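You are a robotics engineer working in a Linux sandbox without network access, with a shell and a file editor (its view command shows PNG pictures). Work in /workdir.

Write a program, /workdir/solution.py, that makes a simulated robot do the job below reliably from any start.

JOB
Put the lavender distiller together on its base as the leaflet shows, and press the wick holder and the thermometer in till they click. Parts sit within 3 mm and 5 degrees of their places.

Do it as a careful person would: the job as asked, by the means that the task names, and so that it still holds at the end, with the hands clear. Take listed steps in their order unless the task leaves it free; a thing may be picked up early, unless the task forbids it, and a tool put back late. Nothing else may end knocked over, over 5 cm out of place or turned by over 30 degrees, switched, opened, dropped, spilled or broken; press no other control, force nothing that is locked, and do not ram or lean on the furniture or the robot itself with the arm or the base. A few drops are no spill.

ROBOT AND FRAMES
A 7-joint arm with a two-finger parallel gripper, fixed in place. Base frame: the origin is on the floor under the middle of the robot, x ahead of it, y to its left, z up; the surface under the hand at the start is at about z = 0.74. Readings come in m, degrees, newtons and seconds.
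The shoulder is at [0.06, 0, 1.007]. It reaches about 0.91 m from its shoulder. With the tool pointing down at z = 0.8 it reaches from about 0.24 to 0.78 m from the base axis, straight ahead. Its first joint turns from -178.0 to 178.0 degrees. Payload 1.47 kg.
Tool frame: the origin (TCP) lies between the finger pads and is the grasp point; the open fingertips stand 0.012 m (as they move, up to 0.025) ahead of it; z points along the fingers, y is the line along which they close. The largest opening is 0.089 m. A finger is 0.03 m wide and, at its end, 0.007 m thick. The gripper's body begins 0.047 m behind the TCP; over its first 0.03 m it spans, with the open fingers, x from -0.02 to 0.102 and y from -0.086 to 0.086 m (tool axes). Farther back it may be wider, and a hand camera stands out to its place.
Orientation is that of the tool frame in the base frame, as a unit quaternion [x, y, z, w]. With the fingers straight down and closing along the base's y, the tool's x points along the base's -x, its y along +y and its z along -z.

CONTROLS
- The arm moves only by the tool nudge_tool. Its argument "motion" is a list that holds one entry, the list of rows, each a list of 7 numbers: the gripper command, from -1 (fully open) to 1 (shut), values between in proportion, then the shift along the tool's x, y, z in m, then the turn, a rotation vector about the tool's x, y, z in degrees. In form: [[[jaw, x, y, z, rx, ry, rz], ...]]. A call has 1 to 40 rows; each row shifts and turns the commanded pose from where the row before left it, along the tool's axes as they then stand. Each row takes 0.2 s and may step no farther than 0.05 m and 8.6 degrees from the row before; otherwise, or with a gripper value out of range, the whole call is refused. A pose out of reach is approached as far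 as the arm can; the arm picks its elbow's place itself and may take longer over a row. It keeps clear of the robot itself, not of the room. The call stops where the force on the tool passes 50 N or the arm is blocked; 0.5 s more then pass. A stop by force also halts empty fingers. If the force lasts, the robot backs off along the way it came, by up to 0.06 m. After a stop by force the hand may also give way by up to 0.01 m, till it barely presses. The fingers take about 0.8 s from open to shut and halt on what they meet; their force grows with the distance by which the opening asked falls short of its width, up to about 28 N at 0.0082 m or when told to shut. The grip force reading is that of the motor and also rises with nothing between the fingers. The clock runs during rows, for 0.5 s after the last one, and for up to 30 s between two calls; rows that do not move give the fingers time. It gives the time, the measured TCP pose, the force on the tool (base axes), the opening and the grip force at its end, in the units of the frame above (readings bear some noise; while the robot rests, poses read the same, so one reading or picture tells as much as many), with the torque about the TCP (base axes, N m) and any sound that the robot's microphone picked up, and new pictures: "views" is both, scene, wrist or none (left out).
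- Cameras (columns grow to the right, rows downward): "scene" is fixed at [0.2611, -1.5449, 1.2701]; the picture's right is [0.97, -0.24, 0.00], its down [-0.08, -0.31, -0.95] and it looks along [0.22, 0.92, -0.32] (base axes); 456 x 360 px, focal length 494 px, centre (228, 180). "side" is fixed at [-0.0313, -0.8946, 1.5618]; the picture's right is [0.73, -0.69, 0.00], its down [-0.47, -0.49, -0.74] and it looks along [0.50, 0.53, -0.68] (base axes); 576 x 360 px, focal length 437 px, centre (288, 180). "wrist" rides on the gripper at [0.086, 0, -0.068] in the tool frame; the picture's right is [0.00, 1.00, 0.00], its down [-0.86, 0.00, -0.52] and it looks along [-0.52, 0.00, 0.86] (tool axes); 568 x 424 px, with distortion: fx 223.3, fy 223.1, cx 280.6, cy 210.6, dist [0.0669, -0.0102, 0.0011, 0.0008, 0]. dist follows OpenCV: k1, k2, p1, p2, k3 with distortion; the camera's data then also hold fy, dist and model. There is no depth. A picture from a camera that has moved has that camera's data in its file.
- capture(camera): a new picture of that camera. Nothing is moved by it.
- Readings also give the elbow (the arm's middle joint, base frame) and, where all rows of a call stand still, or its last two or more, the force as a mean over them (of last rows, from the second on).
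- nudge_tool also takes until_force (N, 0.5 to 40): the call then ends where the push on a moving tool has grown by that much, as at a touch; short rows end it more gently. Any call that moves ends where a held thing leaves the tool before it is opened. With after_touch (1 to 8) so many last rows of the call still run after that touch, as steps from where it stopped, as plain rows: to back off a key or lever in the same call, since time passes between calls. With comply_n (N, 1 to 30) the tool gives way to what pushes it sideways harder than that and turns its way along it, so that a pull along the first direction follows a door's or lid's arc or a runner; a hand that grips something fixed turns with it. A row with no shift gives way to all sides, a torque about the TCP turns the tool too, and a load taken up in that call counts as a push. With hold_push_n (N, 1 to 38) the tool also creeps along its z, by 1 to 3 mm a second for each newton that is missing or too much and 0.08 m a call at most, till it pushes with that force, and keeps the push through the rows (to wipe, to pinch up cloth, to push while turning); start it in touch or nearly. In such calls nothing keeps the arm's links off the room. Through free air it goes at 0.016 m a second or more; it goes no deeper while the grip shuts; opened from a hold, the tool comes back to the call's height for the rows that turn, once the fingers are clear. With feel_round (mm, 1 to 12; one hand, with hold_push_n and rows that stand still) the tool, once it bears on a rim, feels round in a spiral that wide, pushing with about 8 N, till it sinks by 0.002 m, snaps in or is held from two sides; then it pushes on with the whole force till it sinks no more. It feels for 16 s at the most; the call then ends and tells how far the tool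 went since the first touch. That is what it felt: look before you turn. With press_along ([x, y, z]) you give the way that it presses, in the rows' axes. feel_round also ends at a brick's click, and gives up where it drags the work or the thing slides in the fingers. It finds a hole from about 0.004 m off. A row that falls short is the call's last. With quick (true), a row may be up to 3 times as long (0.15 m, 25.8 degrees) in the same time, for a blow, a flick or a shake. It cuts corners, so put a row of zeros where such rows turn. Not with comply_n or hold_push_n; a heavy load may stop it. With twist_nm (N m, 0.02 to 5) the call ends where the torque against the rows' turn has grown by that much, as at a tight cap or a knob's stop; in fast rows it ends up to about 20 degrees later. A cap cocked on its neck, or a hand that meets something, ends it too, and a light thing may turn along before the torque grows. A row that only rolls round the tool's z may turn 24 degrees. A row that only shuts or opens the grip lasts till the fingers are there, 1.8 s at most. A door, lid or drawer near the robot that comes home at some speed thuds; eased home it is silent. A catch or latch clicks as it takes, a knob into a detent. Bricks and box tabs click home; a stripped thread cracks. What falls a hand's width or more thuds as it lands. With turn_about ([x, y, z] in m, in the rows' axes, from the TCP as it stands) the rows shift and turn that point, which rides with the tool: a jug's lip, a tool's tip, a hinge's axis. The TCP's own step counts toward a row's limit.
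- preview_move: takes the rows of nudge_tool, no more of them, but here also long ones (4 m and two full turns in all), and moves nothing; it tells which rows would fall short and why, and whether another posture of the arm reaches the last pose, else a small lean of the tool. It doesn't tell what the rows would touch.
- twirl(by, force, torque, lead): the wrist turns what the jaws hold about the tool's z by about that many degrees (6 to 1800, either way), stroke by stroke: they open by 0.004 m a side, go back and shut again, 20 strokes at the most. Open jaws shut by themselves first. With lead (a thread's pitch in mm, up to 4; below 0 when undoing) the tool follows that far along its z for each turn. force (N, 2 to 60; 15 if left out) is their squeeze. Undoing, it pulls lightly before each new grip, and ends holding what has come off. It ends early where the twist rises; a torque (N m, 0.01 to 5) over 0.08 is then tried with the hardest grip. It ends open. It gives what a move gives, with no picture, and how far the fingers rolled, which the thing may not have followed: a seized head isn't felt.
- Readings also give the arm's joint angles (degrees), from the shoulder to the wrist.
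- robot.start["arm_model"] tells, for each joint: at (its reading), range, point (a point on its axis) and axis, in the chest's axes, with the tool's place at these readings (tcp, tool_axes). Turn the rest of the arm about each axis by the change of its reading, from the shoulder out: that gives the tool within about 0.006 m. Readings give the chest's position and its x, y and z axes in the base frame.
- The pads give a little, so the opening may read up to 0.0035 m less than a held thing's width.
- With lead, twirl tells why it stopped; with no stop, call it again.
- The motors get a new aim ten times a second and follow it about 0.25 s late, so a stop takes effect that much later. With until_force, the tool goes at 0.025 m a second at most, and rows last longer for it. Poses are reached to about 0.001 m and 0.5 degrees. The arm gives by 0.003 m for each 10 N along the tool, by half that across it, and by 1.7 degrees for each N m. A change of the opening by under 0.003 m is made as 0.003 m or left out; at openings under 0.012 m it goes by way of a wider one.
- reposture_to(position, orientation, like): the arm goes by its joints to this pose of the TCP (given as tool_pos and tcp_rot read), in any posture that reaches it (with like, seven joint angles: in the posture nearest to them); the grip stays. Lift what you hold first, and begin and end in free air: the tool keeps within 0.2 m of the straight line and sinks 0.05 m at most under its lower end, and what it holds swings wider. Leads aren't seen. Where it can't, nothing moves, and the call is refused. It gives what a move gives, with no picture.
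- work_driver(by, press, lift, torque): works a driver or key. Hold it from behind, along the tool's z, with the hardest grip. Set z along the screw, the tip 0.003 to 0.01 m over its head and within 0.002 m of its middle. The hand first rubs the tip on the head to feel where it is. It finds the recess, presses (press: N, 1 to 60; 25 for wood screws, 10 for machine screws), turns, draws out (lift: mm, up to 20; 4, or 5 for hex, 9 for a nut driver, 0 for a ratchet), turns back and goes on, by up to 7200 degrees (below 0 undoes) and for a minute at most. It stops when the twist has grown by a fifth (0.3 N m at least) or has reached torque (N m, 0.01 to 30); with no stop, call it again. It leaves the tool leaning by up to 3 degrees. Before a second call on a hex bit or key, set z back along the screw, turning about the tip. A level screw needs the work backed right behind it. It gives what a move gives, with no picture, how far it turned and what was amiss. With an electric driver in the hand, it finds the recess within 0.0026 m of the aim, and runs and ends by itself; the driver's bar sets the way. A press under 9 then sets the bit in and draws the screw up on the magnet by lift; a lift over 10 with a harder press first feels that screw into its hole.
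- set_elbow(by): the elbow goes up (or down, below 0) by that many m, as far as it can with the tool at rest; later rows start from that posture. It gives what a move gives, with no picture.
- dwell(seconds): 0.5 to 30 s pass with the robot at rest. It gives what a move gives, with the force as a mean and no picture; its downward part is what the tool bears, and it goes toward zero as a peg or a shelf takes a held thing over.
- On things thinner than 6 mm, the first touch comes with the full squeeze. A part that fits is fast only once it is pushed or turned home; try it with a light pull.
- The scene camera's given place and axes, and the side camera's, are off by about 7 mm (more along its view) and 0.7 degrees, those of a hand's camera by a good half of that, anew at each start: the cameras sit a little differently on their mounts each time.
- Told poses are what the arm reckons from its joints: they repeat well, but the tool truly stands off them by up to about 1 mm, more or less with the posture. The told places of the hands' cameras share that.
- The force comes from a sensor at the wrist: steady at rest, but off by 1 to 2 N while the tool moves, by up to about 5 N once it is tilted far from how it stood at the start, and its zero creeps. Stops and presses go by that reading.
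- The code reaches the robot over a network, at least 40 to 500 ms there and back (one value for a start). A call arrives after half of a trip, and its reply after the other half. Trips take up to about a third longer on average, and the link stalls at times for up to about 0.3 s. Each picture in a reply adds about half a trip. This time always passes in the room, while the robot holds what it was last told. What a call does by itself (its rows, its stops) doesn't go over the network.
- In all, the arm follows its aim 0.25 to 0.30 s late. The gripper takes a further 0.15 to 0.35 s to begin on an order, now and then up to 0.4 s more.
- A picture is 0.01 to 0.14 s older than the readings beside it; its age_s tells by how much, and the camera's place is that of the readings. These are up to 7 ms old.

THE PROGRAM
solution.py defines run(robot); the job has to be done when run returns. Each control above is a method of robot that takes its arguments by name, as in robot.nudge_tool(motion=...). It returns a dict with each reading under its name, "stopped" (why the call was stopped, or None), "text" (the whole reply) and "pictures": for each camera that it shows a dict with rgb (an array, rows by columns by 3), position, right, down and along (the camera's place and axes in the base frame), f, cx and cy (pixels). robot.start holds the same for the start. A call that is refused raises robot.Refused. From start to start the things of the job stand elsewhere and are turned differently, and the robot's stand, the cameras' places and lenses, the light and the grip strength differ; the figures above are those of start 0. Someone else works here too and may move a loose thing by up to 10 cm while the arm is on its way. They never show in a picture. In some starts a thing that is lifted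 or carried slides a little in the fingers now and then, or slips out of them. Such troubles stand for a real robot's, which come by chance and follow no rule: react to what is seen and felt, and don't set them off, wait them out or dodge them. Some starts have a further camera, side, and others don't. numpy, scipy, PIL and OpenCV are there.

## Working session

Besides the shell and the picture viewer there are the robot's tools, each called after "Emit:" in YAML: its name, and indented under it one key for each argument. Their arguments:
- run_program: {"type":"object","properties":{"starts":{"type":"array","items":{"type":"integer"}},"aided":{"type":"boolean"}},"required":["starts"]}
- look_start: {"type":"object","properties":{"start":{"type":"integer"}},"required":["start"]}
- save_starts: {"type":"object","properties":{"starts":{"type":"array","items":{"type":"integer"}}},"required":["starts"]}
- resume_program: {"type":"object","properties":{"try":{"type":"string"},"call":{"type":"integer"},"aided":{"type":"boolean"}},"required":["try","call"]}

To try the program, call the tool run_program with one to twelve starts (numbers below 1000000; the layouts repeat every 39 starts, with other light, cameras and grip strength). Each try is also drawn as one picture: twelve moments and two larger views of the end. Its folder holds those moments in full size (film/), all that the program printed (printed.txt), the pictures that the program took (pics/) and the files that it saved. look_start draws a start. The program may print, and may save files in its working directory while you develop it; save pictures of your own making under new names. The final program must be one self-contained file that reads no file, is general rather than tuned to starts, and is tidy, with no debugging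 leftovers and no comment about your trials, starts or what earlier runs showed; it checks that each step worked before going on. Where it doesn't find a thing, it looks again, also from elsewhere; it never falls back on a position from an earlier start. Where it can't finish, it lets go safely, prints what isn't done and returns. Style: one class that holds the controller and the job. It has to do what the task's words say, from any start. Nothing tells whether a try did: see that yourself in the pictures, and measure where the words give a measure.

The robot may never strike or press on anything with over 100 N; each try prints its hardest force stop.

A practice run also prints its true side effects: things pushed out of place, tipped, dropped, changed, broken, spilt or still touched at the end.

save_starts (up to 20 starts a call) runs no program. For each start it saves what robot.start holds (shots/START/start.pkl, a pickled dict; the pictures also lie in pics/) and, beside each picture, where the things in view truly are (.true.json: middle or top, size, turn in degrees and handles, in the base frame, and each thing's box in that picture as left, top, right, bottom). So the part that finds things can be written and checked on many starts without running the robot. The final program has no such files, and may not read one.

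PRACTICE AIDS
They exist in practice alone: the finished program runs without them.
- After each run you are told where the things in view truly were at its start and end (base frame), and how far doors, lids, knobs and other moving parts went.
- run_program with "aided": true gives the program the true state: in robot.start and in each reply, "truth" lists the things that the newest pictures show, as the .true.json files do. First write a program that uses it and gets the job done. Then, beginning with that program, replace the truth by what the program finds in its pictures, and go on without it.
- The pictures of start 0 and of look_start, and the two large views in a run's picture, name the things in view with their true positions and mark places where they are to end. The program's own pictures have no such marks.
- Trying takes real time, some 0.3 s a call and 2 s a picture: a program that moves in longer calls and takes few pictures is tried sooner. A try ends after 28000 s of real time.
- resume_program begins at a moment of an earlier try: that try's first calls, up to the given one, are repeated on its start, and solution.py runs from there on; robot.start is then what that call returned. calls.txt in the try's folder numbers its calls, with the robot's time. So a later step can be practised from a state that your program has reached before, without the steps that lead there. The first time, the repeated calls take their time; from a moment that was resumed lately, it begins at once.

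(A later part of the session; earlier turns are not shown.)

```bash
cd /workdir/dev; cat p1_geo.py
```

```text
"""Assembles the lavender distiller on its base, in the order of the leaflet."""

from contextlib import suppress
from functools import lru_cache, partial
from itertools import product
from types import SimpleNamespace

import cv2
import numpy as np
from numpy.linalg import inv, norm
from scipy.spatial import ConvexHull, cKDTree
from scipy.spatial.transform import Rotation

MM = 0.001
TABLE = 0.74
OPEN = 0.089
HEADROOM = 0.118
MAST = np.array([-0.103, 0.169])
UP = np.array([0.0, 0.0, 1.0])
DOWN = np.diag([-1.0, 1.0, -1.0, 1.0])


# ---------------------------------------------------------------- poses

def unit(v):
    return v / np.maximum(norm(v, axis=-1, keepdims=True), 1e-12)


def pose(position=(0, 0, 0), axes=np.eye(3)):
    T = np.eye(4)
    T[:3, :3], T[:3, 3] = axes, position
    return T


def turn(axis, degrees):
    return pose(axes=Rotation.from_euler(axis, degrees, degrees=True).as_matrix())


def shifted(T, shift):
    T = np.array(T)
    T[..., :3, 3] += shift
    return T


def raised(T, height):
    return shifted(T, np.multiply.outer(height, UP))


def apply(T, points):
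    return points @ T[:3, :3].T + T[:3, 3]


def swung(T, pivot, shift, rotvec):
    """T turned about the point pivot, then shifted."""
    R = Rotation.from_rotvec(rotvec).as_matrix()
    return pose(pivot + shift - R @ pivot, R) @ T


def angle(a, b):
    return np.degrees(np.arctan2(norm(np.cross(a, b)), a @ b))


def heading(v):
    return np.degrees(np.arctan2(v[..., 1], v[..., 0]))


def polar(radius, degrees, z=0.0):
    return np.array([radius * np.cos(np.radians(degrees)), radius * np.sin(np.radians(degrees)), z])


def spaced(a, b, step):
    """Midpoints of equal pieces of at most about step between a and b."""
    n = max(1, round(norm(np.subtract(b, a)) / step))
    return np.add(a, np.multiply.outer((np.arange(n) + 0.5) / n, np.subtract(b, a)))


# ---------------------------------------------------------------- solids (given in mm)

# The shades that each material shows: three tints, relative to the table's, and the spread of each.
SHADES = {
    'table': [(0, 0, 0, .025, .02, .12), (-.03, -.02, -.45, .04, .03, .3)],
    'wood': [(.41, -.19, -.43, .03, .05, .15), (.43, -.36, -.77, .05, .14, .25)],
    'slate': [(.13, .18, -.56, .03, .03, .2), (.06, .15, -1.03, .1, .08, .4)],
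    'copper': [(.48, -.25, -.39, .15, .12, .3), (.68, -1.05, -1.25, .2, .22, .25), (.68, -.6, -.6, .12, .18, .3),
               (1.15, -.55, -1.5, .2, .3, .35)],
    'brass': [(.27, -.33, -.3, .09, .13, .33), (.5, -1.15, -1.12, .16, .28, .25), (.4, -.69, -.35, .06, .18, .3)],
    'iron': [(-.05, -.08, -1.4, .17, .11, .35), (.19, .08, -1, .08, .06, .25)],
    'steel': [(.14, .05, -.33, .05, .035, .3), (.16, .13, .02, .04, .05, .18), (.04, .02, -.35, .04, .03, .3)],
    'white': [(.19, .09, .11, .04, .03, .25)],
    'violet': [(.26, .45, -.35, .06, .12, .3), (.12, .17, -.15, .05, .06, .2)],
    'glass': [(.08, .08, -.05, .03, .04, .15)],
}
MATERIALS = list(SHADES)


def lathe(profile, at=(0, 0, 0), sharp=np.inf):
    """A turned solid. The profile runs from below over the outside to the top: 'material r,z r,z ...'.

    Its edges show in pictures up to the distance sharp.
    """
    points, stuff, current = [], [], None
    for word in profile.split():
        if word in MATERIALS:
            current = MATERIALS.index(word)
        else:
            points.append([float(x) * MM for x in word.split(',')])
            stuff.append(current)
    return SimpleNamespace(kind='lathe', points=np.array(points), stuff=np.array(stuff[1:]),
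                           frame=pose(np.multiply(at, MM)), sharp=sharp * MM)


def block(material, low, high, lean=0):
    return SimpleNamespace(kind='block', points=np.array([low, high]) * MM,
                           stuff=np.array([MATERIALS.index(material)]), frame=turn('y', lean), sharp=np.inf)


def tube(material, radius, *path):
    """A round bar along a path, kept as a chain of balls."""
    path = np.array(path) * MM
    chain = np.vstack([spaced(a, b, 0.7 * radius * MM) for a, b in zip(path, path[1:])])
    return SimpleNamespace(kind='tube', points=chain, radius=radius * MM,
                           stuff=np.array([MATERIALS.index(material)]), frame=np.eye(4), sharp=np.inf)


def thirds(radius, x=0):
    return [polar(radius, a) + [x, 0, 0] for a in (90, 210, 330)]


def legs(radius, x, low, high):
    return [tube('iron', 3, p + UP * (low + 2), p + UP * high) for p in thirds(radius, x)]


SHAPES = {
    'leaflet': [block('white', (0, -211, 0), (3, 211, 305), lean=30), block('white', (3, -211, 0), (165, 211, 2))],
    'base': [block('wood', (-144.5, -74.5, 0), (144.5, 74.5, 15.5)),
             lathe('iron 39.6,64.7 49.7,64.7 49.7,71.7 39.6,71.7 39.6,64.7', (-75, 0, 0)),
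             lathe('brass 26.8,15.8 26.8,20.4 23.8,20.4 23.8,15.8', (-75, 0, 0)),
             lathe('brass 23,15.8 23,20.8 19.6,20.8 19.6,15.8', (75, 0, 0)),
             *[lathe('brass 8.4,15.8 8.4,27.8 5.1,27.8 5.1,15.8', p) for p in thirds(43, 75)],
             *legs(44.7, -75, 16, 65)],
    'rack': [block('slate', (-107.2, -19.8, 0), (107.2, 19.8, 20))],
    'cradle': [block('slate', (-92.8, -15.6, 0), (92.8, 15.6, 6)), block('slate', (-88, -13, 6), (-62, 13, 78)),
               block('slate', (62, -13, 6), (88, 13, 18))],
    'burner': [lathe('brass 0,0 21.6,0 21.6,16 9,20.3 9,28.9 5.8,28.9 5.8,18.5 0,18.5')],
    'flask': [lathe('violet 18,8.5 18,25.4'), lathe('glass 0,0 17.7,0 17.7,30 9,42 9,56 0,56', sharp=170)],
    'wick holder': [lathe('steel 0,0 4.7,0 4.7,8.3 9,8.3 9,17.6 2.9,17.6 2.9,23 0,23')],
    'funnel': [lathe('steel 0,0 4.1,0 4.1,11 8,11 17,24 17,31.2 15.3,31.2 15.3,26 7,14 0,14')],
    'pot': [lathe('copper 0,0 36,0 36,4 48.9,11 56.5,23 55.2,39.5 53,51 41.4,61.6 27.6,69 27.6,73 '
                  'brass 27.6,85 25,85 25,73 copper 19.5,73 19.5,66 0,5')],
    'stand': [lathe('iron 35.8,92 47.6,92 47.6,101.9 35.8,101.9 35.8,92'), *legs(42.8, 0, 0, 93)],
    'sieve': [lathe('steel 0,0 23.8,0 23.8,2.3 5.2,2.3 5.2,21 0,21')],
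    'bucket': [lathe('copper 0,0 34.5,0 34.5,5 41.6,5 41.6,77.6 39,77.6 39,5.5 5,5.5 5,0'),
               lathe('brass 41.6,15 42.4,17 41.6,19', sharp=0),
               lathe('brass 41.6,68.5 42.4,70.5 41.6,72.5', sharp=0)],
    'column': [lathe('brass 15,0 23.3,0 23.3,8.5 27.6,8.5 27.6,12.3 copper 25.5,12.3 25.5,56 28,56 28,59.8 '
                     'brass 28,71.9 25.1,71.9 25.1,59 copper 20.3,59 20.3,12 15,12')],
    'worm': [lathe('copper 0,0 3.5,0 3.5,18 brass 13.2,18 13.2,21.2 0,21.2'),
             lathe('copper 4.4,74 4.4,98 brass 10.3,98 10.3,115 7.9,115 7.9,101 0,101'),
             tube('copper', 3.2, *[polar(23.9, 134 + 36 * (z - 50), z) for z in np.arange(30, 73, 0.25)])],
    'basket': [lathe('violet 0,0 18.3,0 18.3,36.5 steel 23.6,36.5 23.6,38.4 18.9,38.4 violet 5.2,38.4 '
                     'steel 5.2,55.9 0,55.9')],
    'lid': [lathe('brass 11.2,0 37.3,0 37.3,5.5 42.9,5.5 42.9,8.8 16,8.8 16,21.7 11.2,21.7 11.2,0')],
    'helmet': [lathe('brass 0,0 23.2,0 23.2,8.7 27.5,8.7 27.5,12.6 copper 26.2,12.6 34.4,21.2 38.2,27 34.9,40.5 '
                     '25.5,46.8 10.4,53 brass 10.4,69.7 8,69.7 8,56 0,56')],
    'swan neck': [tube('copper', 4.8, (-75, 0, 84), (-74.5, 0, 90), (-70, 0, 97.5), (-63, 0, 101), (-34, 0, 101),
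                       (-28, 0, 98), (67, 0, 51.5), (73, 0, 46.5), (75, 0, 40), (75, 0, 35)),
                  lathe('brass 0,60 4.8,60 4.8,84', (-75, 0, 0)), lathe('brass 0,0 4.8,0 4.8,35', (75, 0, 0)),
                  lathe('brass 0,65.5 6.9,65.5 6.9,90 4.4,90 4.4,79 0,79', (25.5, 0, 0))],
    'thermometer': [lathe('steel 0,0 3.6,0 3.6,10 copper 6.2,10 6.2,16.3 white 6.2,51.5 0,51.5')],
}


def hit(solid, origin, rays):
    """For rays from one origin, in the solid's frame: the parameter of the first hit and its material."""
    with np.errstate(all='ignore'):
        if solid.kind == 'block':
            a, b = (solid.points[:, None] - origin) / rays
            enter, leave = np.minimum(a, b).max(1), np.maximum(a, b).min(1)
            t = np.where((enter <= leave) & (enter > 0), enter, np.inf)[:, None]
        elif solid.kind == 'tube':
            balls, length = solid.points - origin, norm(rays, axis=1)[:, None]
            along = rays @ balls.T / length
            t = (along - np.sqrt(solid.radius ** 2 - (balls ** 2).sum(1) + along ** 2)) / length
            t = np.where(t > 0, t, np.inf).min(1, keepdims=True)
        else:
            (r, z), (dr, dz) = solid.points[:-1].T, np.diff(solid.points, axis=0).T
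            dz = np.where(np.abs(dz) < 2e-5, 2e-5, dz)
            r0, r1 = r + dr / dz * (origin[2] - z), dr / dz * rays[:, 2:]
            a = (rays[:, :2] ** 2).sum(1)[:, None] - r1 ** 2
            b = (rays[:, :2] @ origin[:2])[:, None] - r0 * r1
            root = np.sqrt(b * b - a * (origin[:2] @ origin[:2] - r0 ** 2))
            t = np.full(a.shape, np.inf)
            for s in ((-b - root) / a, (-b + root) / a):
                share = (origin[2] + s * rays[:, 2:] - z) / dz
                t = np.where((share >= 0) & (share <= 1) & (s > 0) & (s < t), s, t)
    return t.min(1), solid.stuff[t.argmin(1)]


def cast(solids, T, origin, rays):
    """First hits of rays on a thing that stands at T, and their materials. Glass counts as far behind all else."""
    first, stuff = np.full(len(rays), np.inf), np.zeros(len(rays), int)
    for solid in solids:
        back = inv(T @ solid.frame)
        t, material = hit(solid, apply(back, origin), rays @ back[:3, :3].T)
        t += 100 * (material == MATERIALS.index('glass'))
        first, stuff = np.minimum(t, first), np.where(t < first, material, stuff)
    return first, stuff


def outline(solid, eye, step):
    """Points, tangents and normals of the creases and contours that a solid shows to the eye."""
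    points, pieces = solid.points, []
    if solid.kind == 'tube':
        along = unit(np.gradient(points, axis=0))
        side = unit(np.cross(along, points - eye))
        pieces = [(points + s * solid.radius * side, along, s * side) for s in (-1, 1)]
    elif solid.kind == 'block':
        for k, axis in enumerate(np.eye(3)):
            for signs in ((-1, -1), (-1, 1), (1, -1), (1, 1)):
                out = np.roll((0, *signs), k)
                start = np.where(out > 0, points[1], points[0])
                line = spaced(start, start + axis * (points[1] - points[0]), 2 * step)
                pieces.append((line, axis + 0 * line, unit(out) + 0 * line))
    else:
        faces = unit(np.diff(points, axis=0)[:, ::-1] * [1, -1])
        distance, bearing = max(norm(eye[:2]), 1e-9), np.arctan2(eye[1], eye[0])
        for k, (r, z) in enumerate(points):
            a, b = max(k - 1, 0), min(k, len(faces) - 1)
            phi = np.linspace(0, 2 * np.pi, int(2 * np.pi * r / step), endpoint=False)
            front = [faces[j, 0] * (distance * np.cos(phi - bearing) - r) + faces[j, 1] * (eye[2] - z) > 0
                     for j in (a, b)]
            crease = a == b or faces[a] @ faces[b] < 0.8 or solid.stuff[a] != solid.stuff[b]
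            phi = phi[(front[0] | front[1]) if crease else (front[0] ^ front[1])]
            radial, out = np.column_stack([np.cos(phi), np.sin(phi), 0 * phi]), unit(faces[a] + faces[b])
            pieces.append((radial * r + UP * z, np.cross(UP, radial), radial * out[0] + UP * out[1]))
        for a, b, (nr, nz) in zip(points, points[1:], faces):
            cosine = (a[0] - nz / nr * (eye[2] - a[1])) / distance if nr > 1e-3 else 1
            if abs(cosine) < 1:
                for sign in (-1, 1):
                    plane = np.array([polar(1, np.degrees(bearing + sign * np.arccos(cosine))), UP])
                    line = spaced(a, b, step) @ plane
                    pieces.append((line, unit(b - a) @ plane + 0 * line, [nr, nz] @ plane + 0 * line))
    return [np.vstack(column) for column in zip(*pieces)]


def skin(solid, step):
    """Points on a solid's surface, in its thing's frame, and their materials."""
    points, pieces = solid.points, []
    if solid.kind == 'tube':
        along = unit(np.gradient(points, axis=0))
        side = unit(np.cross(along, [0.05, 1, 0]))
        ring = [points + solid.radius * (np.cos(a) * side + np.sin(a) * np.cross(along, side))
                for a in np.arange(8) * np.pi / 4]
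        pieces = [(np.stack(ring, 1)[::max(1, int(step / solid.radius))].reshape(-1, 3), solid.stuff[0])]
    elif solid.kind == 'block':
        ticks = [np.linspace(a, b, 2 + int((b - a) / step)) for a, b in points.T]
        grid = np.stack(np.meshgrid(*ticks), -1).reshape(-1, 3)
        pieces = [(grid[((grid == points[0]) | (grid == points[1])).any(1)], solid.stuff[0])]
    else:
        for a, b, stuff in zip(points, points[1:], solid.stuff):
            for r, z in np.linspace(a, b, 2 + int(norm(b - a) / step)):
                phi = np.linspace(0, 2 * np.pi, 1 + int(2 * np.pi * r / step), endpoint=False)
                pieces.append((np.column_stack([r * np.cos(phi), r * np.sin(phi), z + 0 * phi]), stuff))
    return (apply(solid.frame, np.vstack([p for p, _ in pieces])),
            np.concatenate([np.full(len(p), stuff) for p, stuff in pieces]))


@lru_cache(None)
def cloud(name, step=0.003):
    return np.vstack([skin(solid, step)[0] for solid in SHAPES[name]])


@lru_cache(None)
def samples(name):
    """Some points spread at random over the lower part of a thing, and their materials."""
    points, stuff = [np.concatenate(column) for column in zip(*[skin(solid, 0.003) for solid in SHAPES[name]])]
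    chosen = np.random.default_rng(0).permutation(np.flatnonzero(points[:, 2] < HEADROOM))[:150]
    return points[chosen], stuff[chosen]


@lru_cache(None)
def middle(name):
    return (cloud(name).min(0) + cloud(name).max(0)) / 2


@lru_cache(None)
def extent(name):
    return norm(cloud(name) - middle(name), axis=1).max()


def grounded(name, T):
    """The pose T, shifted so that the thing has its middle over the origin and its lowest point at no height."""
    return shifted(T, [*-apply(T, middle(name))[:2], -apply(T, cloud(name))[:, 2].min()])


@lru_cache(None)
def rests(name):
    """The ways in which a part can lie on a flat top, upright first."""
    points = cloud(name)
    section = np.column_stack([norm(points[:, :2], axis=1), points[:, 2]])
    section = np.vstack([section, section * [-1, 1]])
    hull, weight, tilts = ConvexHull(section), np.array([0, points[:, 2].mean()]), {0}
    for (i, j), (nr, nz, _) in zip(hull.simplices, hull.equations):
        edge, tilt = section[j] - section[i], abs(round(np.degrees(np.arctan2(nr, -nz))))
        if tilt > 20 and (nr > 0 or tilt == 180) and -0.1 < (weight - section[i]) @ edge / (edge @ edge) < 1.1:
            tilts.add(tilt)
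    ways = {'stand': [np.eye(4), turn('y', 77) @ turn('z', -30), turn('y', 180)],
            'swan neck': [np.eye(4), turn('x', 88), turn('x', -88)]}.get(name, [turn('y', a) for a in sorted(tilts)])
    return [grounded(name, T) for T in ways]


# ---------------------------------------------------------------- the hand (tool frame)

def tip(width):
    """How far the fingertips stand ahead of the TCP at an opening."""
    return np.sqrt(0.055 ** 2 - (width / 2 - 0.009) ** 2) - 0.030


def finger_boxes(inner, outer):
    """Boxes (low and high corner) that the fingers sweep between two openings."""
    front, back, y0, y1 = max(tip(inner), tip(outer)), min(tip(inner), tip(outer)), inner / 2, outer / 2
    right = np.array([[[-0.015, y0, back - 0.018], [0.015, y1 + 0.007, front]],
                      [[-0.015, y0, back - 0.040], [0.015, y1 + 0.012, front - 0.017]],
                      [[-0.016, y0 + 0.002, back - 0.074], [0.016, y1 + 0.036, front - 0.045]]])
    return np.concatenate([right, np.sort(right * [1, -1, 1], axis=1)])


def body_boxes(width):
    side = width / 2 + 0.042
    return np.array([[[-0.021, -side, -0.100], [0.021, side, -0.047]],
                     [[-0.042, -0.052, -0.290], [0.042, 0.052, -0.077]],
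                     [[-0.061, -0.022, -0.137], [-0.035, 0.022, -0.095]],
                     [[0.020, -0.025, -0.125], [0.104, 0.025, -0.047]]])


@lru_cache(None)
def hand_points(inner, outer):
    """Points on the hand while its fingers move between two openings."""
    boxes = [(box, 0.006) for box in finger_boxes(inner, outer)] + [(box, 0.012) for box in body_boxes(outer)]
    return np.vstack([skin(block('iron', *box / MM), spacing)[0] for box, spacing in boxes])


def corners(boxes):
    pick = np.array(np.meshgrid(*[(0, 1)] * 3)).reshape(3, -1).T
    return np.where(pick, boxes[:, None, 1], boxes[:, None, 0])


def box_gap(boxes, points):
    """Least signed distance between any of the boxes and any of the points near them."""
    points = points[((points > boxes[:, 0].min(0) - 0.003) & (points < boxes[:, 1].max(0) + 0.003)).all(1)]
    out = np.abs(points[:, None] - boxes.mean(1)) - (boxes[:, 1] - boxes[:, 0]) / 2
    return (norm(np.maximum(out, 0), axis=2) + np.minimum(out.max(2), 0)).min(initial=0.003)


# ---------------------------------------------------------------- pictures

def project(lens, points):
    """Pixels of points in the camera's frame; far outside the picture for points that it cannot show."""
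    depth = np.maximum(points[..., 2], 1e-4)
    x, y = np.clip(points[..., 0] / depth, -1.7, 1.7), np.clip(points[..., 1] / depth, -1.4, 1.4)
    k1, k2, p1, p2, k3 = lens.dist
    r = x * x + y * y
    gain = 1 + r * (k1 + r * (k2 + r * k3))
    return np.stack([lens.f[0] * (x * gain + 2 * p1 * x * y + p2 * (r + 2 * x * x)) + lens.centre[0],
                     lens.f[1] * (y * gain + p1 * (r + 2 * y * y) + 2 * p2 * x * y) + lens.centre[1]], -1)


def make_lens(picture):
    f, centre = (picture['f'], picture.get('fy', picture['f'])), (picture['cx'], picture['cy'])
    dist = [float(k) for k in picture.get('dist', np.zeros(5))]
    rows, columns = picture['rgb'].shape[:2]
    pixels = np.stack(np.meshgrid(np.arange(columns), np.arange(rows)), -1).astype(float)
    matrix = np.array([[f[0], 0, centre[0]], [0, f[1], centre[1]], [0, 0, 1]])
    flat = cv2.undistortPoints(pixels.reshape(-1, 1, 2), matrix, np.array(dist)).reshape(rows, columns, 2)
    return SimpleNamespace(f=f, centre=centre, dist=dist, size=np.array([columns, rows]),
                           rays=np.dstack([flat, np.ones((rows, columns))]))


def camera_pose(picture):
    axes = np.column_stack([picture['right'], picture['down'], picture['along']])
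    return pose(picture['position'], Rotation.from_matrix(axes).as_matrix())


def cover(lens, point_sets, margin):
    """Mask of the pixels that convex bodies cover, each given by points in the camera's frame."""
    mask = np.zeros(lens.size[::-1], np.uint8)
    for points in point_sets:
        if (points[:, 2] > 0.01).any():
            pixels = project(lens, points[points[:, 2] > 0.01])
            cv2.fillConvexPoly(mask, cv2.convexHull(np.round(pixels).astype(np.int32)), 1)
    return grown(mask, margin)


def pixel_index(lens, pixels):
    """Rows and columns for looking pixels up; those outside the picture fall on its border."""
    cells = np.clip(pixels + 0.5, 0, lens.size - 1).astype(int)
    return cells[..., 1], cells[..., 0]


def tints(rgb):
    """Per pixel: log red over green, log blue over green, and log brightness."""
    logs = np.log(cv2.GaussianBlur(rgb.astype(np.float32), (0, 0), 0.6) + 12)
    return np.dstack([logs[..., 0] - logs[..., 1], logs[..., 2] - logs[..., 1], logs.mean(2)])


def greenish(tint):
    red, blue, light = np.moveaxis(tint, 2, 0)
    return (red < -0.04) & (blue < 0.08) & (red + blue < -0.19) & (light > 4.0)


def beliefs(tint):
    """Per pixel and material: the log of how likely the pixel shows it, kept off zero."""
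    tint = tint.reshape(-1, 3)
    density = np.array([np.mean([np.exp(-0.5 * (((tint - shade[:3]) / shade[3:]) ** 2).sum(1)) / shade[3:].prod()
                                 for shade in np.float32(shades)], 0) for shades in SHADES.values()]).T
    return np.log(density / (density.sum(1, keepdims=True) + 0.5) + 0.03)


def clearance(mask):
    """The distance of each pixel from the nearest one of the mask."""
    return cv2.distanceTransform(np.uint8(~mask), cv2.DIST_L2, 5)


def grown(mask, margin):
    return cv2.dilate(mask.astype(np.uint8), np.ones((2 * margin + 1,) * 2, np.uint8)) > 0


def find_edges(image, pixels, normals, reach):
    """Offset along each normal to the likeliest edge within reach pixels, and a weight for its strength."""
    steps = np.arange(-reach - 1, reach + 1.01, 0.5)
    profile = 0
    for side in (-1, 0, 1):
        at = ((pixels + side * normals[:, ::-1] * [1, -1])[:, None] + steps[:, None] * normals[:, None]).astype('f4')
        profile = profile + cv2.remap(image, at[..., 0], at[..., 1], cv2.INTER_CUBIC,
                                      borderMode=cv2.BORDER_REPLICATE) / 3
    slope, steps = norm(profile[:, 2:] - profile[:, :-2], axis=2), steps[2:-2]
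    before, at, after = slope[:, :-2], slope[:, 1:-1], slope[:, 2:]
    merit = ((at >= before) & (at > after)) * np.minimum(at, 3) * np.exp(-0.5 * (steps / (0.6 * reach)) ** 2)
    best = np.arange(len(merit)), merit.argmax(1)
    bend = np.minimum(before[best] - 2 * at[best] + after[best], -1e-6)
    offset = steps[best[1]] + np.clip(0.25 * (before[best] - after[best]) / bend, -0.5, 0.5)
    return offset, (merit[best] > 0) * np.clip((at[best] - 0.3) / 1.2, 0, 1)
```

```bash
cd /workdir/dev; cat p2_job.py
```

```text
# ---------------------------------------------------------------- the job (mm, in the base's frame)

def step(x, z, rims, *guides, click=None):
    """A part's place, the heights above it at which the part may catch on a rim, and the openings that guide it.

    A guide is another part, a point of that part, and the point of this part that belongs over it.
    """
    return SimpleNamespace(place=pose(np.array([x, 0, z]) * MM), rims=np.multiply(rims, MM), click=click,
                           guides=[(on, np.multiply(at, MM), np.multiply(own, MM)) for on, at, own in guides])


def onto(name, x=0, z=0):
    return name, (x, 0, z), (0, 0, 0)


def snap_fit(pushes, face, gap):
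    """The pushes (N) that a part takes while held, and the face and the gap for the fingertips to press it by."""
    return SimpleNamespace(pushes=pushes, face=face * MM, gap=gap * MM)


STEPS = {
    'burner': step(-75, 16, [5], onto('base', x=-75)),
    'flask': step(75, 16, [5], onto('base', x=75)),
    'wick holder': step(-75, 37, [8.5], onto('burner', z=29), click=snap_fit((), 17.6, 10)),
    'funnel': step(75, 60, [11], onto('flask', z=56)),
    'pot': step(-75, 66, [6], onto('base', x=-75)),
    'stand': step(75, 16, [12], onto('base', x=75)),
    'sieve': step(-75, 138.7, [12], onto('pot', z=85)),
    'bucket': step(75, 112, [5], onto('stand', z=102)),
    'column': step(-75, 142, [9], onto('pot', z=85)),
    'worm': step(75, 99, [18], onto('bucket', z=8)),
    'basket': step(-75, 166, [12, 50], onto('column', z=72)),
    'lid': step(75, 184.3, [5.5, 30], onto('worm', z=115)),
    'helmet': step(-75, 205.2, [9], onto('column', z=72)),
    'swan neck': step(0, 200.2, [14], ('helmet', (0, 0, 70), (-75, 0, 0)), ('worm', (0, 0, 115), (75, 0, 0))),
    'thermometer': step(25.5, 280.5, [10], onto('swan neck', x=25.5, z=90), click=snap_fit((18, 26), 51.5, 0)),
}
FIXTURES = ('leaflet', 'base', 'rack', 'cradle')
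SMALL = ('flask', 'funnel', 'sieve', 'wick holder', 'thermometer')
TINY = ('wick holder',)
IN_HOLDER = {'thermometer': 10 * MM, 'swan neck': 6 * MM}
SYMMETRY = {'stand': 3, 'swan neck': 1, 'base': 1, 'rack': 2, 'cradle': 1, 'leaflet': 1}
BY_WALL = ('stand', 'bucket')
TOP_HEAVY = ('worm', 'funnel', 'thermometer', 'swan neck')
TOPPLING = {'funnel': 95, 'sieve': 50, 'lid': 77}
TAKING, SNUG, LEAVING = 0.014, 0.007, 0.006
STRIDES = np.array([40, 40, 45, 45, 60, 60, 100])
FEELING = [polar(r * MM, 360 * k / n + 10 * r) for r, n in ((0, 1), (1.2, 6), (2.4, 9), (3.8, 12)) for k in range(n)]
SPINS = np.array([turn('z', a) for a in range(0, 360, 15)])


@lru_cache(None)
def stances(name):
    """The poses in which a thing may be found around the origin, in groups that differ by a turn of under 180."""
    ways, groups = [grounded(name, np.eye(4))] if name in FIXTURES else rests(name), []
    on_rack = [raised(ways[1], SHAPES['rack'][0].points[1, 2])] if name == 'thermometer' else []
    leaning = [grounded(name, turn('y', tilt) @ turn('z', roll))
               for tilt, roll in product((32, 58, 88, 100, 118, 142), range(0, 120, 30)) if name == 'stand']
    for T in (raised(ways[0], IN_HOLDER.get(name, 0)), *ways[1:], *on_rack, *leaning):
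        span = 360 / SYMMETRY.get(name, 360) if abs(T[2, 2]) > 0.99 else 360
        turns = np.arange(0, span, min(np.degrees(0.008 / extent(name)), 20))
        groups += np.array_split(np.array([turn('z', a) @ T for a in turns]), 1 + (span > 180))
    return groups


def zone(width, low, high, frame=np.eye(4), pitches=(-90, *range(-72, 73, 8), 90), cost=0.0, rolls=False, extra=()):
    """A stretch of a part that the fingers may take: its width, and its ends along the z of its frame.

    A style of holding it is the tool's pitch, and how far aside and how deep the stretch lies between the pads.
    """
    anchor = max((low + high) / 2, high - 9)
    frame = frame @ pose(UP * anchor * MM)
    return SimpleNamespace(width=width * MM, line=(np.arange(low, high, 0.5) - anchor) * MM, cost=cost, firm=True,
                           styles=[*product(pitches, (0, -4, 4, -7, 7, -10, 10), (2.5, 4, 6, 9, 12, 18)), *extra],
                           frames=frame @ SPINS if rolls else SPINS @ frame)


def belly(width, low, high):
    """Grips from any side on a wide stretch of a part, for when it has fallen over."""
    return SimpleNamespace(width=width * MM, line=spaced(low - high, high - low, 1) / 2 * MM, cost=2.5, firm=True,
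                           styles=list(product(range(-180, 180, 15), (0, -8, 8), (4, 11))),
                           frames=SPINS @ pose(UP * (low + high) / 2 * MM))


def underside(width, low, high):
    """Grips on a stretch from below, for when the part lies upside down."""
    return zone(width, -high, -low, turn('x', 180), cost=2.5)


def leg(radius, low, high):
    """Grips on any of three legs. The part swings in such a grip, so it can only be laid down from there."""
    stretch = belly(6, low, high)
    stretch.firm = False
    stretch.frames = np.array([turn('z', a) @ pose(polar(radius, 0, (low + high) / 2) * MM) @ spin
                               for a in (90, 210, 330) for spin in SPINS[::3]])
    return stretch


def faces(inner, outer, low, high):
    """Grips on a ring by its two faces, between its three legs."""
    stretch = zone(high - low, inner, outer, pose(UP * (low + high) / 2 * MM) @ turn('x', 90), [0], cost=3)
    stretch.styles = [style for style in stretch.styles if style[1] == 0]
    stretch.frames = np.array([turn('z', a + b) @ stretch.frames[0] for a in (0, 120, 240) for b in np.linspace(-27, 27, 8)])
    return stretch


def wall(inner, outer, low, high):
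    """Grips across the rim of a hollow part. The inner finger bears with both its edges, evenly about the axis."""
    for side, pitch, under in product((-1, 1), range(-40, 41, 8), (6, 12, 18)):
        cos, sin, _ = polar(1, abs(pitch))
        front, back = -max(under - (high - low), 0) * sin / cos, -(under * sin + 30) / cos
        width = outer - np.sqrt(inner ** 2 - ((front - back) / 2) ** 2)
        ahead, below = (front + back) / 2 + 15 * cos, min((high - low) / 2, 9) - under - 15 * sin
        style = pitch, -np.sign(pitch) * (ahead * cos - below * sin), -(ahead * sin + below * cos)
        if under + 30 * sin < 34 * cos:
            yield zone(width, low, high, pose((0, side * (outer - width / 2) * MM, 0)), (), extra=[style])


def slantwise(name, slant):
    """A grip right across a lying part, with the fingers closing at a slant to its section."""
    frame = turn('x', slant) @ turn('y', 90)
    points = apply(inv(frame), cloud(name))
    a, b = [points[np.abs(points[:, 1] - end(points[:, 1])) < 0.0002].mean(0) for end in (np.min, np.max)]
    stretch = zone((b - a)[1] / MM, -3, 3, frame @ pose((a + b) / 2 * [1, 1, 0]), range(-24, 25, 12), cost=2)
    stretch.styles = [style for style in stretch.styles if abs(style[1]) < 8]
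    return stretch


ZONES = {
    'burner': [zone(18, 21, 29), belly(43.2, 0, 16)],
    'flask': [zone(18, 43, 56), belly(35.6, 0, 30)],
    'wick holder': [zone(18, 8.3, 17.6, extra=[(68, -2.3, 2.2), (-22, -7.5, 3.8)]), belly(18, 8.3, 17.6),
                    *[slantwise('wick holder', slant) for slant in (-68, -48, -27, 27, 48, 68, 90)]],
    'funnel': [zone(34, 24, 31.2), belly(34, 24, 31.2), underside(8.2, 0, 11)],
    'pot': [zone(55.2, 70, 85), belly(55.2, 70, 85)],
    'stand': [*wall(35.1, 47.6, 92, 102), faces(35.8, 47.6, 92, 102), leg(42.8, 45, 85)],
    'sieve': [zone(12, 3, 21), belly(47.6, -1, 3.3)],
    'bucket': [*wall(39, 41.9, 30, 77.6), zone(77.6, 20, 34.5, pose(UP * 38.8 * MM) @ turn('x', 90), [0], cost=3),
               belly(84.4, 10, 26)],
    'column': [zone(56, 56, 72), belly(55.2, 6, 14)],
    'worm': [zone(20.6, 98, 115), zone(54.2, 32, 62, pitches=[-90, -70, 70, 90])],
    'basket': [zone(12, 39, 56), belly(36.6, 0, 30)],
    'lid': [zone(32, 9, 21.7), belly(85.8, 5, 9.3)],
    'helmet': [zone(20.8, 53, 69.7), belly(76, 24, 31)],
    'swan neck': [zone(9.6, -14, 9, pose((-5 * MM, 0, 86.7 * MM)) @ turn('y', -64), range(-144, 145, 8), rolls=True)],
    'thermometer': [zone(12.4, 22, 51.5)],
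}


@lru_cache(None)
def grasps(name):
    """All ways to hold a part. Each has the tool's pose in the part's frame for every spin about the axis."""
    found = []
    for stretch in ZONES[name]:
        fingers = finger_boxes(stretch.width + 0.003, stretch.width + 0.012)
        for pitch, aside, deep in np.multiply(stretch.styles, (1, MM, MM)):
            x, z = aside + stretch.line * np.sin(np.radians(pitch)), deep + stretch.line * np.cos(np.radians(pitch))
            z = z[(np.abs(x) < 0.014) & (z > 0.0007)]
            tools = stretch.frames @ turn('y', -pitch) @ DOWN @ pose((-aside, 0, deep - tip(stretch.width)))
            if len(z) >= 8 and box_gap(fingers[[0, 1, 3, 4]], apply(inv(tools[0]), cloud(name))) > 0.0009:
                cost = stretch.cost + 16 / min(len(z), 32) + (aside / 0.012) ** 2 + 0.005 / z.max()
                found.append(SimpleNamespace(cost=cost, tools=tools, width=stretch.width, depth=z.max(),
                                             firm=stretch.firm))
    return found


def lean_cost(name, tools, opening, slack=0):
    """The cost of the tools' lean. The fingers should close about level, except on the swan neck's tube."""
    lean, slope = np.degrees(np.arccos(np.clip(-tools[:, 2, 2], -1, 1))), np.abs(tools[:, 2, 1])
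    lowest = tools[:, 2, 3] + tools[:, 2, 2] * tip(opening) - np.abs(tools[:, 2, :2]) @ [0.015, opening / 2 + 0.007]
    steepest, price = {'wick holder': (0.14, 1), 'swan neck': (1, 1)}.get(name, (0.55, 12))
    fit = (slope <= steepest + 0.08 * slack) & (lean < 75 + 8 * slack) & (lowest > TABLE - 0.003 - 0.002 * slack)
    return np.where(fit, (lean / 30) ** 2 + price * slope ** 2, np.inf)


def gate(name, T, tool, opening):
    """The pose from which the hand slides in to a grip along its fingers, where the part bars the way from above."""
    fingers, points = finger_boxes(opening, opening), apply(T, cloud(name))
    least = min(box_gap(fingers, apply(inv(tool), points)) - 0.001, 0.002)
    for back in np.arange(0, 0.07, 0.015):
        entry = tool @ pose(UP * -back)
        if all(box_gap(fingers, apply(inv(raised(entry, h)), points)) > least for h in np.arange(0, 0.1, 0.005)):
            return entry @ pose(UP * -0.01 * (back > 0))
    return entry


# ---------------------------------------------------------------- heights above the floor, seen from above

CELL, CORNER, CELLS = 0.002, np.array([-0.4, -1.15]), np.array([760, 1150])
VOXEL = np.array([0.004, 0.004, 0.008])


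def cells(points, size=1):
    index = np.clip(((points[..., :2] - CORNER) / (CELL * size)).astype(int), 0, CELLS // size - 1)
    return index[..., 0], index[..., 1]


def disc(radius):
    return cv2.getStructuringElement(cv2.MORPH_ELLIPSE, (2 * radius + 1,) * 2)


def height_maps(points, lowest=TABLE):
    """The tops of the points, widened by what fingers, hand and arm each have to keep from them."""
    top = np.full(CELLS, lowest, np.float32)
    np.maximum.at(top, cells(points), points[:, 2])
    near = cv2.dilate(top, disc(7))
    return SimpleNamespace(tight=cv2.dilate(top, np.ones((3, 3))), near=near,
                           loose=np.maximum(cv2.dilate(near, disc(6)), TABLE + HEADROOM),
                           arm=cv2.dilate(near, np.ones((41, 41))))


def depth_in(heights, poses, points):
    """For each pose: how far each of the points lies under the heights."""
    world = np.swapaxes(poses[:, :3, :3] @ points.T + poses[:, :3, 3:], 1, 2)
    return heights[cells(world)] - world[..., 2]


def table_top(pictures):
    """The cells, five times as coarse, that the green table covers within the arm's reach."""
    points = np.stack([*np.meshgrid(*map(np.arange, CELLS // 5), indexing='ij'), np.zeros(CELLS // 5)], -1)
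    points, votes = (points + 0.5) * 5 * CELL * [1, 1, 0] + [*CORNER, TABLE], 0
    for picture in pictures:
        lens, vote = make_lens(picture), np.where(greenish(tints(picture['rgb'])), 3, -2)
        vote[[0, -1]] = vote[:, [0, -1]] = 0
        votes = votes + vote[pixel_index(lens, project(lens, apply(inv(camera_pose(picture)), points)))]
    green = cv2.morphologyEx(np.uint8((votes > 0) & (norm(points[..., :2], axis=2) < 1.2)), cv2.MORPH_OPEN, disc(1))
    patches, top = cv2.findContours(green, cv2.RETR_EXTERNAL, cv2.CHAIN_APPROX_SIMPLE)[0], np.zeros_like(green)
    if patches:
        cv2.fillConvexPoly(top, cv2.convexHull(max(patches, key=cv2.contourArea)), 1)
    return top > 0


class Trouble(Exception):
    """A step did not work out, and may be tried again."""


class Lost(Exception):
    """The job cannot go on."""
```

```bash
cd /workdir/dev; cat p3_arm.py
```

```text
class Distiller:
    """Controls the robot and puts the distiller together."""

    def __init__(self, robot):
        self.robot, self.state = robot, dict(robot.start)
        model, chest = self.state['arm_model'], pose(self.state['chest position'], np.array(self.state['chest axes']).T)
        self.zero, self.limits = np.array(model['at']), np.array(model['range'])
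        self.pivots, self.axes = apply(chest, np.array(model['point'])), unit(model['axis'] @ chest[:3, :3].T)
        self.flange = chest @ pose(model['tcp'], np.array(model['tool_axes']).T)
        self.lens, self.eye, self.crispness = make_lens(self.state['pictures']['wrist']), np.eye(4), []
        self.mount = inv(self.tool) @ camera_pose(self.state['pictures']['wrist'])
        self.aim, self.opening, self.heard = self.tool, OPEN, ''
        self.at, self.missed, self.examined, self.done, self.shaken = {}, {}, set(), {}, False
        self.load = self.grasp = self.held = self.taken = self.origin = None
        self.failed, self.barred, self.doubted = [], [], {name: [] for name in SHAPES}
        self.ground, self.table_tint = table_top(self.state['pictures'].values()), np.array([-0.2, -0.13, 5.1])
        self.maps = height_maps(np.zeros((1, 3)), TABLE + 0.26)

    # ------------------------------------------------------------ the arm's model

    @property
    def slack(self):
        """Plans keep a reserve to all limits. It may be spent once a part is held, never quite as was planned."""
        return int(self.load is not None)

    def forward(self, postures):
        """Tool poses, joint points and joint axes for rows of joint angles."""
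        T, points, axes = np.tile(np.eye(4), (len(postures), 1, 1)), [], []
        for pivot, axis, angles in zip(self.pivots, self.axes, np.radians(postures - self.zero).T):
            points.append(T[:, :3, :3] @ pivot + T[:, :3, 3])
            axes.append(T[:, :3, :3] @ axis)
            R = Rotation.from_rotvec(np.outer(angles, axis)).as_matrix()
            T[:, :3, 3], T[:, :3, :3] = points[-1] - T[:, :3, :3] @ R @ pivot, T[:, :3, :3] @ R
        return T @ self.flange, np.stack(points, 1), np.stack(axes, 1)

    def inverse(self, tools, seeds=None):
        """Postures for tool poses, elbow up or near the seeds, and which of them the arm can take with ease."""
        if seeds is None:
            bearing = heading(tools[:, :3, 3] - 0.2 * tools[:, :3, 2] - self.pivots[0])
            q = np.tile([0.0, 10, 0, 90, 0, 80, 0], (len(tools), 1))
            q[:, 0], q[:, 6] = bearing, (bearing - heading(tools[:, :3, 1]) + 90) % 360 - 180
        else:
            q = np.array(seeds, float)
        free, busy = [0, 1, 3, 4, 5, 6], np.arange(len(tools))
        for _ in range(24):
            T, points, axes = self.forward(q[busy])
            twist = Rotation.from_matrix(tools[busy, :3, :3] @ np.swapaxes(T[:, :3, :3], 1, 2)).as_rotvec()
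            error = np.hstack([tools[busy, :3, 3] - T[:, :3, 3], 0.3 * twist])
            J = np.dstack([np.cross(axes, T[:, None, :3, 3] - points), 0.3 * axes])[:, free]
            change = np.degrees(np.linalg.solve(J @ np.swapaxes(J, 1, 2) + 1e-4 * np.eye(6), J @ error[..., None]))[..., 0]
            q[np.ix_(busy, free)] += change / np.maximum(np.abs(change).max(1, keepdims=True) / 25, 1)
            busy = busy[norm(error, axis=1) > 5e-4]
            if not len(busy):
                break
        if seeds is None:
            q = (q + 180) % 360 - 180
        good = np.minimum(q - self.limits[:, 0], self.limits[:, 1] - q).min(1) > 10 - 5 * self.slack
        good &= (q[:, 3] > 46 - 11 * self.slack) & (q[:, 0] < heading(MAST - self.pivots[0, :2]) - 31 + self.slack)
        good[busy] = False
        return q, good

    def arm_clear(self, postures):
        """Which postures keep forearm and wrist off the things, and the hand off the arm's column and the stand's mast."""
        tools, points, axes = self.forward(postures)
        balls = points[:, 4, None] - np.linspace(0, 0.34, 8)[:, None] * axes[:, 4, None]
        hand = np.swapaxes(tools[:, :3, :3] @ corners(body_boxes(OPEN)).reshape(-1, 3).T + tools[:, :3, 3:], 1, 2)
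        clear = (balls[..., 2] - 0.07 + 0.008 * self.slack > self.maps.arm[cells(balls)]).all(1)
        for post, gap in ((self.pivots[0, :2], 0.13), (MAST, 0.09)):
            clear &= norm(np.concatenate([hand, balls[:, :1]], 1)[..., :2] - post, axis=2).min(1) > gap - 0.008 * self.slack
        for barred in self.barred:
            clear &= np.abs(postures - barred)[:, :6].max(1) > 12
        return clear

    # ------------------------------------------------------------ moving

    @property
    def tool(self):
        return pose(self.state['tool_pos'], Rotation.from_quat(self.state['tcp_rot']).as_matrix())

    @property
    def posture(self):
        return np.array(self.state['joint angles'])

    def call(self, control, **arguments):
        """Runs a control and tells whether it ran to its end."""
        try:
            reply = getattr(self.robot, control)(**arguments)
        except self.robot.Refused as refusal:
            reply = {'stopped': f'{control} was refused: {refusal}'}
        self.state.update(reply)
        self.heard += str(reply.get('heard', ''))
        if reply['stopped']:
            self.aim = self.tool
        if self.load and self.state['gripper_width'] < max(self.grasp.width - 0.008, 0.001):
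            name, self.load = self.load, None
            self.lose(name, self.tool[:3, 3])
            self.shaken = any(norm((self.tool - self.at[other])[:2, 3]) < 0.19 for other in self.done)
            raise Trouble(f'the {name} slipped out of the fingers')
        return not reply['stopped']

    def glide(self, *legs, **options):
        """Moves the tool in straight legs, each a pose and a length of step. Tells whether nothing stopped it."""
        start, rows, jaw = self.aim, [], 1 - 2 * self.opening / OPEN
        for target, stride in legs:
            way, start, self.aim = inv(self.aim) @ target, self.aim, target
            spin = Rotation.from_matrix(way[:3, :3]).as_rotvec(degrees=True)
            n = min(int(max(norm(way[:3, 3]) / stride, norm(spin) / 5)) + 1, 40 // len(legs))
            shifts = Rotation.from_rotvec(np.outer(np.arange(n) / -n, spin), degrees=True).apply(way[:3, 3])
            rows += [[float(x) for x in (jaw, *shift / n, *spin / n)] for shift in shifts]
        if self.call('nudge_tool', motion=[rows], **options):
            return True
        line = unit((target - start)[:3, 3])
        on_line = shifted(target, line * ((self.tool - target)[:3, 3] @ line))
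        if norm((on_line - self.tool)[:3]) < 0.02 and norm((on_line - self.tool)[:3, 3]) < 0.0015:
            self.aim = on_line
        return False

    def set_fingers(self, opening):
        self.opening = min(opening, OPEN)
        self.glide((self.aim, 1))

    def carried(self):
        """Points on the hand and on what it holds, in the tool's frame."""
        hand = hand_points(*[round(self.grasp.width if self.load else self.opening, 3)] * 2)
        return np.vstack([hand, apply(self.held, cloud(self.load, 0.008))]) if self.load else hand

    def update_maps(self, without=None):
        """Maps the things. The next part, while it is not known for sure, may also be stuck over its place."""
        things = [apply(T, cloud(name)) for name, T in self.at.items() if name != without]
        for name in self.left()[:1]:
            if self.done and 'base' in self.at and name not in (*self.examined, without, self.load):
                things.append(apply(raised(self.goal(name), 0.03), cloud(name)))
        self.maps = height_maps(np.vstack([np.zeros((1, 3))] + things))

    def rise(self):
        """Goes straight up, as far as the arm can, until hand and load are above everything near them."""
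        lift = depth_in(self.maps.loose, self.aim[None], self.carried()).max() + 0.012
        if lift > 0.008:
            self.glide((raised(self.aim, min(lift, 0.02)), 0.005), (raised(self.aim, lift), 0.02))

    def above(self, posture, lift):
        """A posture that holds the tool higher, drawn in toward the robot as far as that takes."""
        tool = self.forward(posture[None])[0][0]
        inward = polar(-1, heading(tool[:3, 3] - self.pivots[0]))
        shifts = np.outer([0, 0.03, 0.06, 0.1, 0.15, 0.22], inward) + UP * lift
        q, good = self.inverse(shifted([tool] * len(shifts), shifts), [posture] * len(shifts))
        return q[good.argmax()] if good.any() else posture

    def route(self, end):
        """Postures that lead to the posture end without coming near anything, or None."""
        start, points = self.posture, self.carried()
        for first, last in sorted(product((0, 0.05, 0.11, 0.18, 0.26), repeat=2), key=sum):
            corners_ = [start, self.above(start, first), self.above(end, last), end]
            path = np.vstack([spaced(a, b, 2.0) for a, b in zip(corners_, corners_[1:])])
            depth = depth_in(self.maps.loose, self.forward(path)[0], points).max(1)
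            if (depth <= max(depth[0], depth[-1], -0.005) + 0.003).all() and self.arm_clear(path)[3:].all():
                pieces = [np.linspace(a, b, 1 + int(np.ceil((np.abs(b - a) / STRIDES).max() - 0.02)))[1:]
                          for a, b in zip(corners_, corners_[1:])]
                return np.vstack(pieces)[:-1]
        return None

    def travel(self, target, posture):
        """Takes the tool through free air to a pose."""
        self.rise()
        way = self.route(posture)
        if way is None:
            raise Trouble('there is no free way for the arm')
        for T, q in [*zip(self.forward(way)[0] if len(way) else [], way), (target, posture)]:
            if not self.call('reposture_to', position=T[:3, 3].tolist(), like=q.tolist(),
                             orientation=Rotation.from_matrix(T[:3, :3]).as_quat().tolist()):
                if np.abs(q - self.posture)[:6].max() > 12:
                    self.barred.append(q)
                raise Trouble(f'the arm was stopped: {self.state["stopped"]}')
            self.aim = T

    # ------------------------------------------------------------ planning

    def stance(self, name, tools, width, play, load, margin=0.0003):
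        """For tool poses at which a part is taken or left: cost (infinite if unfit), and pose and posture above."""
        hand = hand_points(width, width + play)
        cost = lean_cost(name, tools, width + play, self.slack)
        perches, postures = tools.copy(), np.zeros((len(tools), 7))
        wrists = tools[:, :3, 3] - 0.247 * tools[:, :3, 2]
        k = np.flatnonzero((cost < np.inf) & (norm(wrists - self.pivots[0], axis=1) < 0.712 + 0.01 * self.slack))
        for points in (hand[::23], hand):
            k = k[depth_in(self.maps.tight, tools[k], points).max(1) < -margin]
        fit = np.zeros(len(tools), bool)
        if len(k):
            lift = depth_in(self.maps.loose, tools[k], np.vstack([hand, load])).max(1)
            perches[k] = raised(tools[k], np.maximum(lift + 0.012, 0.03))
            low, fit[k] = self.inverse(tools[k])
            postures[k], good = self.inverse(perches[k], low)
            fit[k] &= good & self.arm_clear(low) & self.arm_clear(postures[k])
            fit[k] &= np.abs(postures[k] - low).max(1) < 50 + 15 * self.slack
            crowded = (depth_in(self.maps.near, tools[k], hand) > -0.004).sum(1)
            strain = (low[:, 6] / 200) ** 2 + (low[:, 4] / 130) ** 2 + np.exp((46 - postures[k, 3]) / 6)
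            cost[k] += np.sqrt(crowded) / 15 + strain
            for failed in self.failed:
                cost[k] += 1.5 * (norm((tools[k] - failed)[:, :3] * [1, 1, 1, 20], axis=(1, 2)) < 0.9)
        return np.where(fit, cost, np.inf), perches, postures

    def match(self, name, sources, targets, taking=TAKING):
        """The easiest way to take a part from one of the poses sources to one of the poses targets, or None."""
        period, best, least = 24 // SYMMETRY.get(name, 24), None, np.inf
        usable = [g for g in grasps(name) if len(sources) and len(targets) and (g.firm or targets[0, 2, 2] < 0.9)]
        bounds = [g.cost + sum(lean_cost(name, ends[0] @ g.tools, g.width + LEAVING).min() for ends in (sources, targets))
                  for g in usable]
        for bound, grasp in sorted(zip(bounds, usable), key=lambda pair: pair[0]):
            if bound >= least - (0.5 if best else 0):
                break
            own, ends = apply(inv(grasp.tools[0]), cloud(name, 0.008)), {}
            sides = [('take', sources, taking), ('leave', targets, LEAVING)]
            for side, poses, play in sorted(sides, key=lambda side: len(side[1])):
                tools = (poses[:, None] @ grasp.tools).reshape(-1, 4, 4)
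                ends[side] = tools, *self.stance(name, tools, grasp.width, play, own)
                if ends[side][1].min() == np.inf:
                    break
            else:
                tools, costs, perches, postures = ends['take']
                onward = ends['leave'][1].reshape(-1, period).min(0)
                total = grasp.cost + (costs.reshape(-1, period) + onward).ravel()
                k = total.argmin()
                if total[k] < least:
                    least = total[k]
                    best = SimpleNamespace(grasp=grasp, source=sources[k // 24], hold=grasp.tools[k % 24],
                                           perch=perches[k], posture=postures[k], targets=targets, opening=grasp.width + taking,
                                           sources=sources[total.reshape(-1, 24).min(1) < least + 4])
        return best

    def spots(self, name, rest, turns, shun=None):
        """Poses for a part in the given rest on free patches of the table, well away from the point shun."""
        points = np.array([polar(r, a, TABLE) for r in np.arange(0.3, 0.64, 0.02) for a in range(-120, 121, 3)])
        points += self.pivots[0] * [1, 1, 0]
        usable = (clearance(~self.ground)[cells(points, 5)] > 8) & (shun is None or norm(points - shun, axis=1) > 0.22)
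        room, chosen = clearance(self.maps.tight > TABLE + 0.002)[cells(points)] * CELL * usable, []
        radius = norm(apply(rest, cloud(name))[:, :2], axis=1).max()
        needed = np.clip(room.max() - 0.02, radius + 0.005, radius + 0.035)
        for k in np.argsort(-room):
            if room[k] > needed and len(chosen) < 24 and all(norm(points[k] - p) > 0.055 for p in chosen):
                chosen.append(points[k])
        poses = [pose(p) @ turn('z', 360 * k / turns) @ rest for p in chosen for k in range(turns)]
        return np.reshape(poses, (-1, 4, 4))

    def sturdy(self, name, move):
        """Those of a move's sources from which it also works if the part lies turned a little."""
        own, costs = apply(inv(move.hold), cloud(name, 0.008)), 0
        for swing in np.radians((-7, 7)):
            tools = np.vstack([swung(T, T[:3, 3], 0, UP * swing) @ move.grasp.tools for T in move.sources])
            costs = costs + self.stance(name, tools, move.grasp.width, TAKING, own)[0].reshape(-1, 24).min(1)
        return move.sources[costs <= costs.min() + 3]

    def stages(self, name, tilt):
        """Sets of poses that bring a part with some tilt nearer to its place, the best first."""
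        yield self.goal(name)[None]
        brink = [grounded(name, turn('y', TOPPLING[name]))] if name in TOPPLING else []
        for rest in sorted(rests(name) + brink, key=lambda T: -T[2, 2]):
            upright = rest[2, 2] > 0.99
            if angle(rest[:3, 2], UP) < tilt - 30 and (name not in TOP_HEAVY if upright else tilt > 100):
                yield self.spots(name, rest, 1 if upright else 12)
        if name == 'swan neck' and tilt > 30 and 'cradle' in self.at:
            yield raised(self.at['cradle'], IN_HOLDER[name])[None]

    def plan(self, name, shun=None):
        """The next move for a part: toward its place, else to a free patch from which it can go on, else None.

        With shun, the part is only to be moved away from that point.
        """
        self.update_maps(without=name)
        here, move = self.at[name][None], None
        tilt = angle(here[0, :3, 2], UP)
        stages, rest = list(self.stages(name, tilt)), grounded(name, here[0])
        for targets, play in product(stages if shun is None else (), (TAKING, SNUG)):
            move = move or self.match(name, here, targets, play)
        for targets in stages if tilt > 30 or name not in TOP_HEAVY else ():
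            later = None if move else self.match(name, self.spots(name, rest, 12, shun), targets)
            for sources, play in product((self.sturdy(name, later), later.sources) if later else (), (TAKING, SNUG)):
                move = move or self.match(name, here, sources, play)
        if move:
            move.final = move.targets is stages[0]
        return move

    def way_out(self, name, hand):
        """The least level shift that takes a part and the hand's points out from under any overhang, or None."""
        own = apply(self.at[name], cloud(name))
        others = cKDTree(np.vstack([apply(T, cloud(other)) for other, T in self.at.items() if other != name]))
        tops, moving = height_maps(others.data).tight, np.vstack([own, hand]) + UP * 0.004

        def covered(heights, shift):
            return np.count_nonzero(heights[cells(own + shift)] > own[:, 2] + 0.026)

        if covered(cv2.erode(tops, np.ones((5, 5))), 0) < 5:
            return np.zeros(3)
        least = others.query(moving)[0].min(initial=0.004) - 0.001
        for length, bearing in product((0.016, 0.024, 0.036, 0.055, 0.08), range(0, 360, 15)):
            way = np.linspace(0, polar(length, bearing), int(length / 0.003) + 1)
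            if not any(covered(tops, shift) for shift in way[-3:]) and others.query(moving + way[:, None])[0].min() > least:
                return way[-1]
        return None

    def goal(self, name):
        """Where a part belongs, given how the parts that take it stand."""
        T, guides = self.at['base'] @ STEPS[name].place, STEPS[name].guides
        pairs = np.array([(apply(self.at[on], at), apply(T, own)) for on, at, own in guides if on in self.at])
        if len(pairs) == 2:
            theirs, ours = heading(pairs[1] - pairs[0])
            T = swung(T, T[:3, 3], 0, UP * np.radians(theirs - ours))
        return shifted(T, (pairs[:, 0] - pairs[:, 1]).mean(0) * [1, 1, 0]) if len(pairs) else T
```

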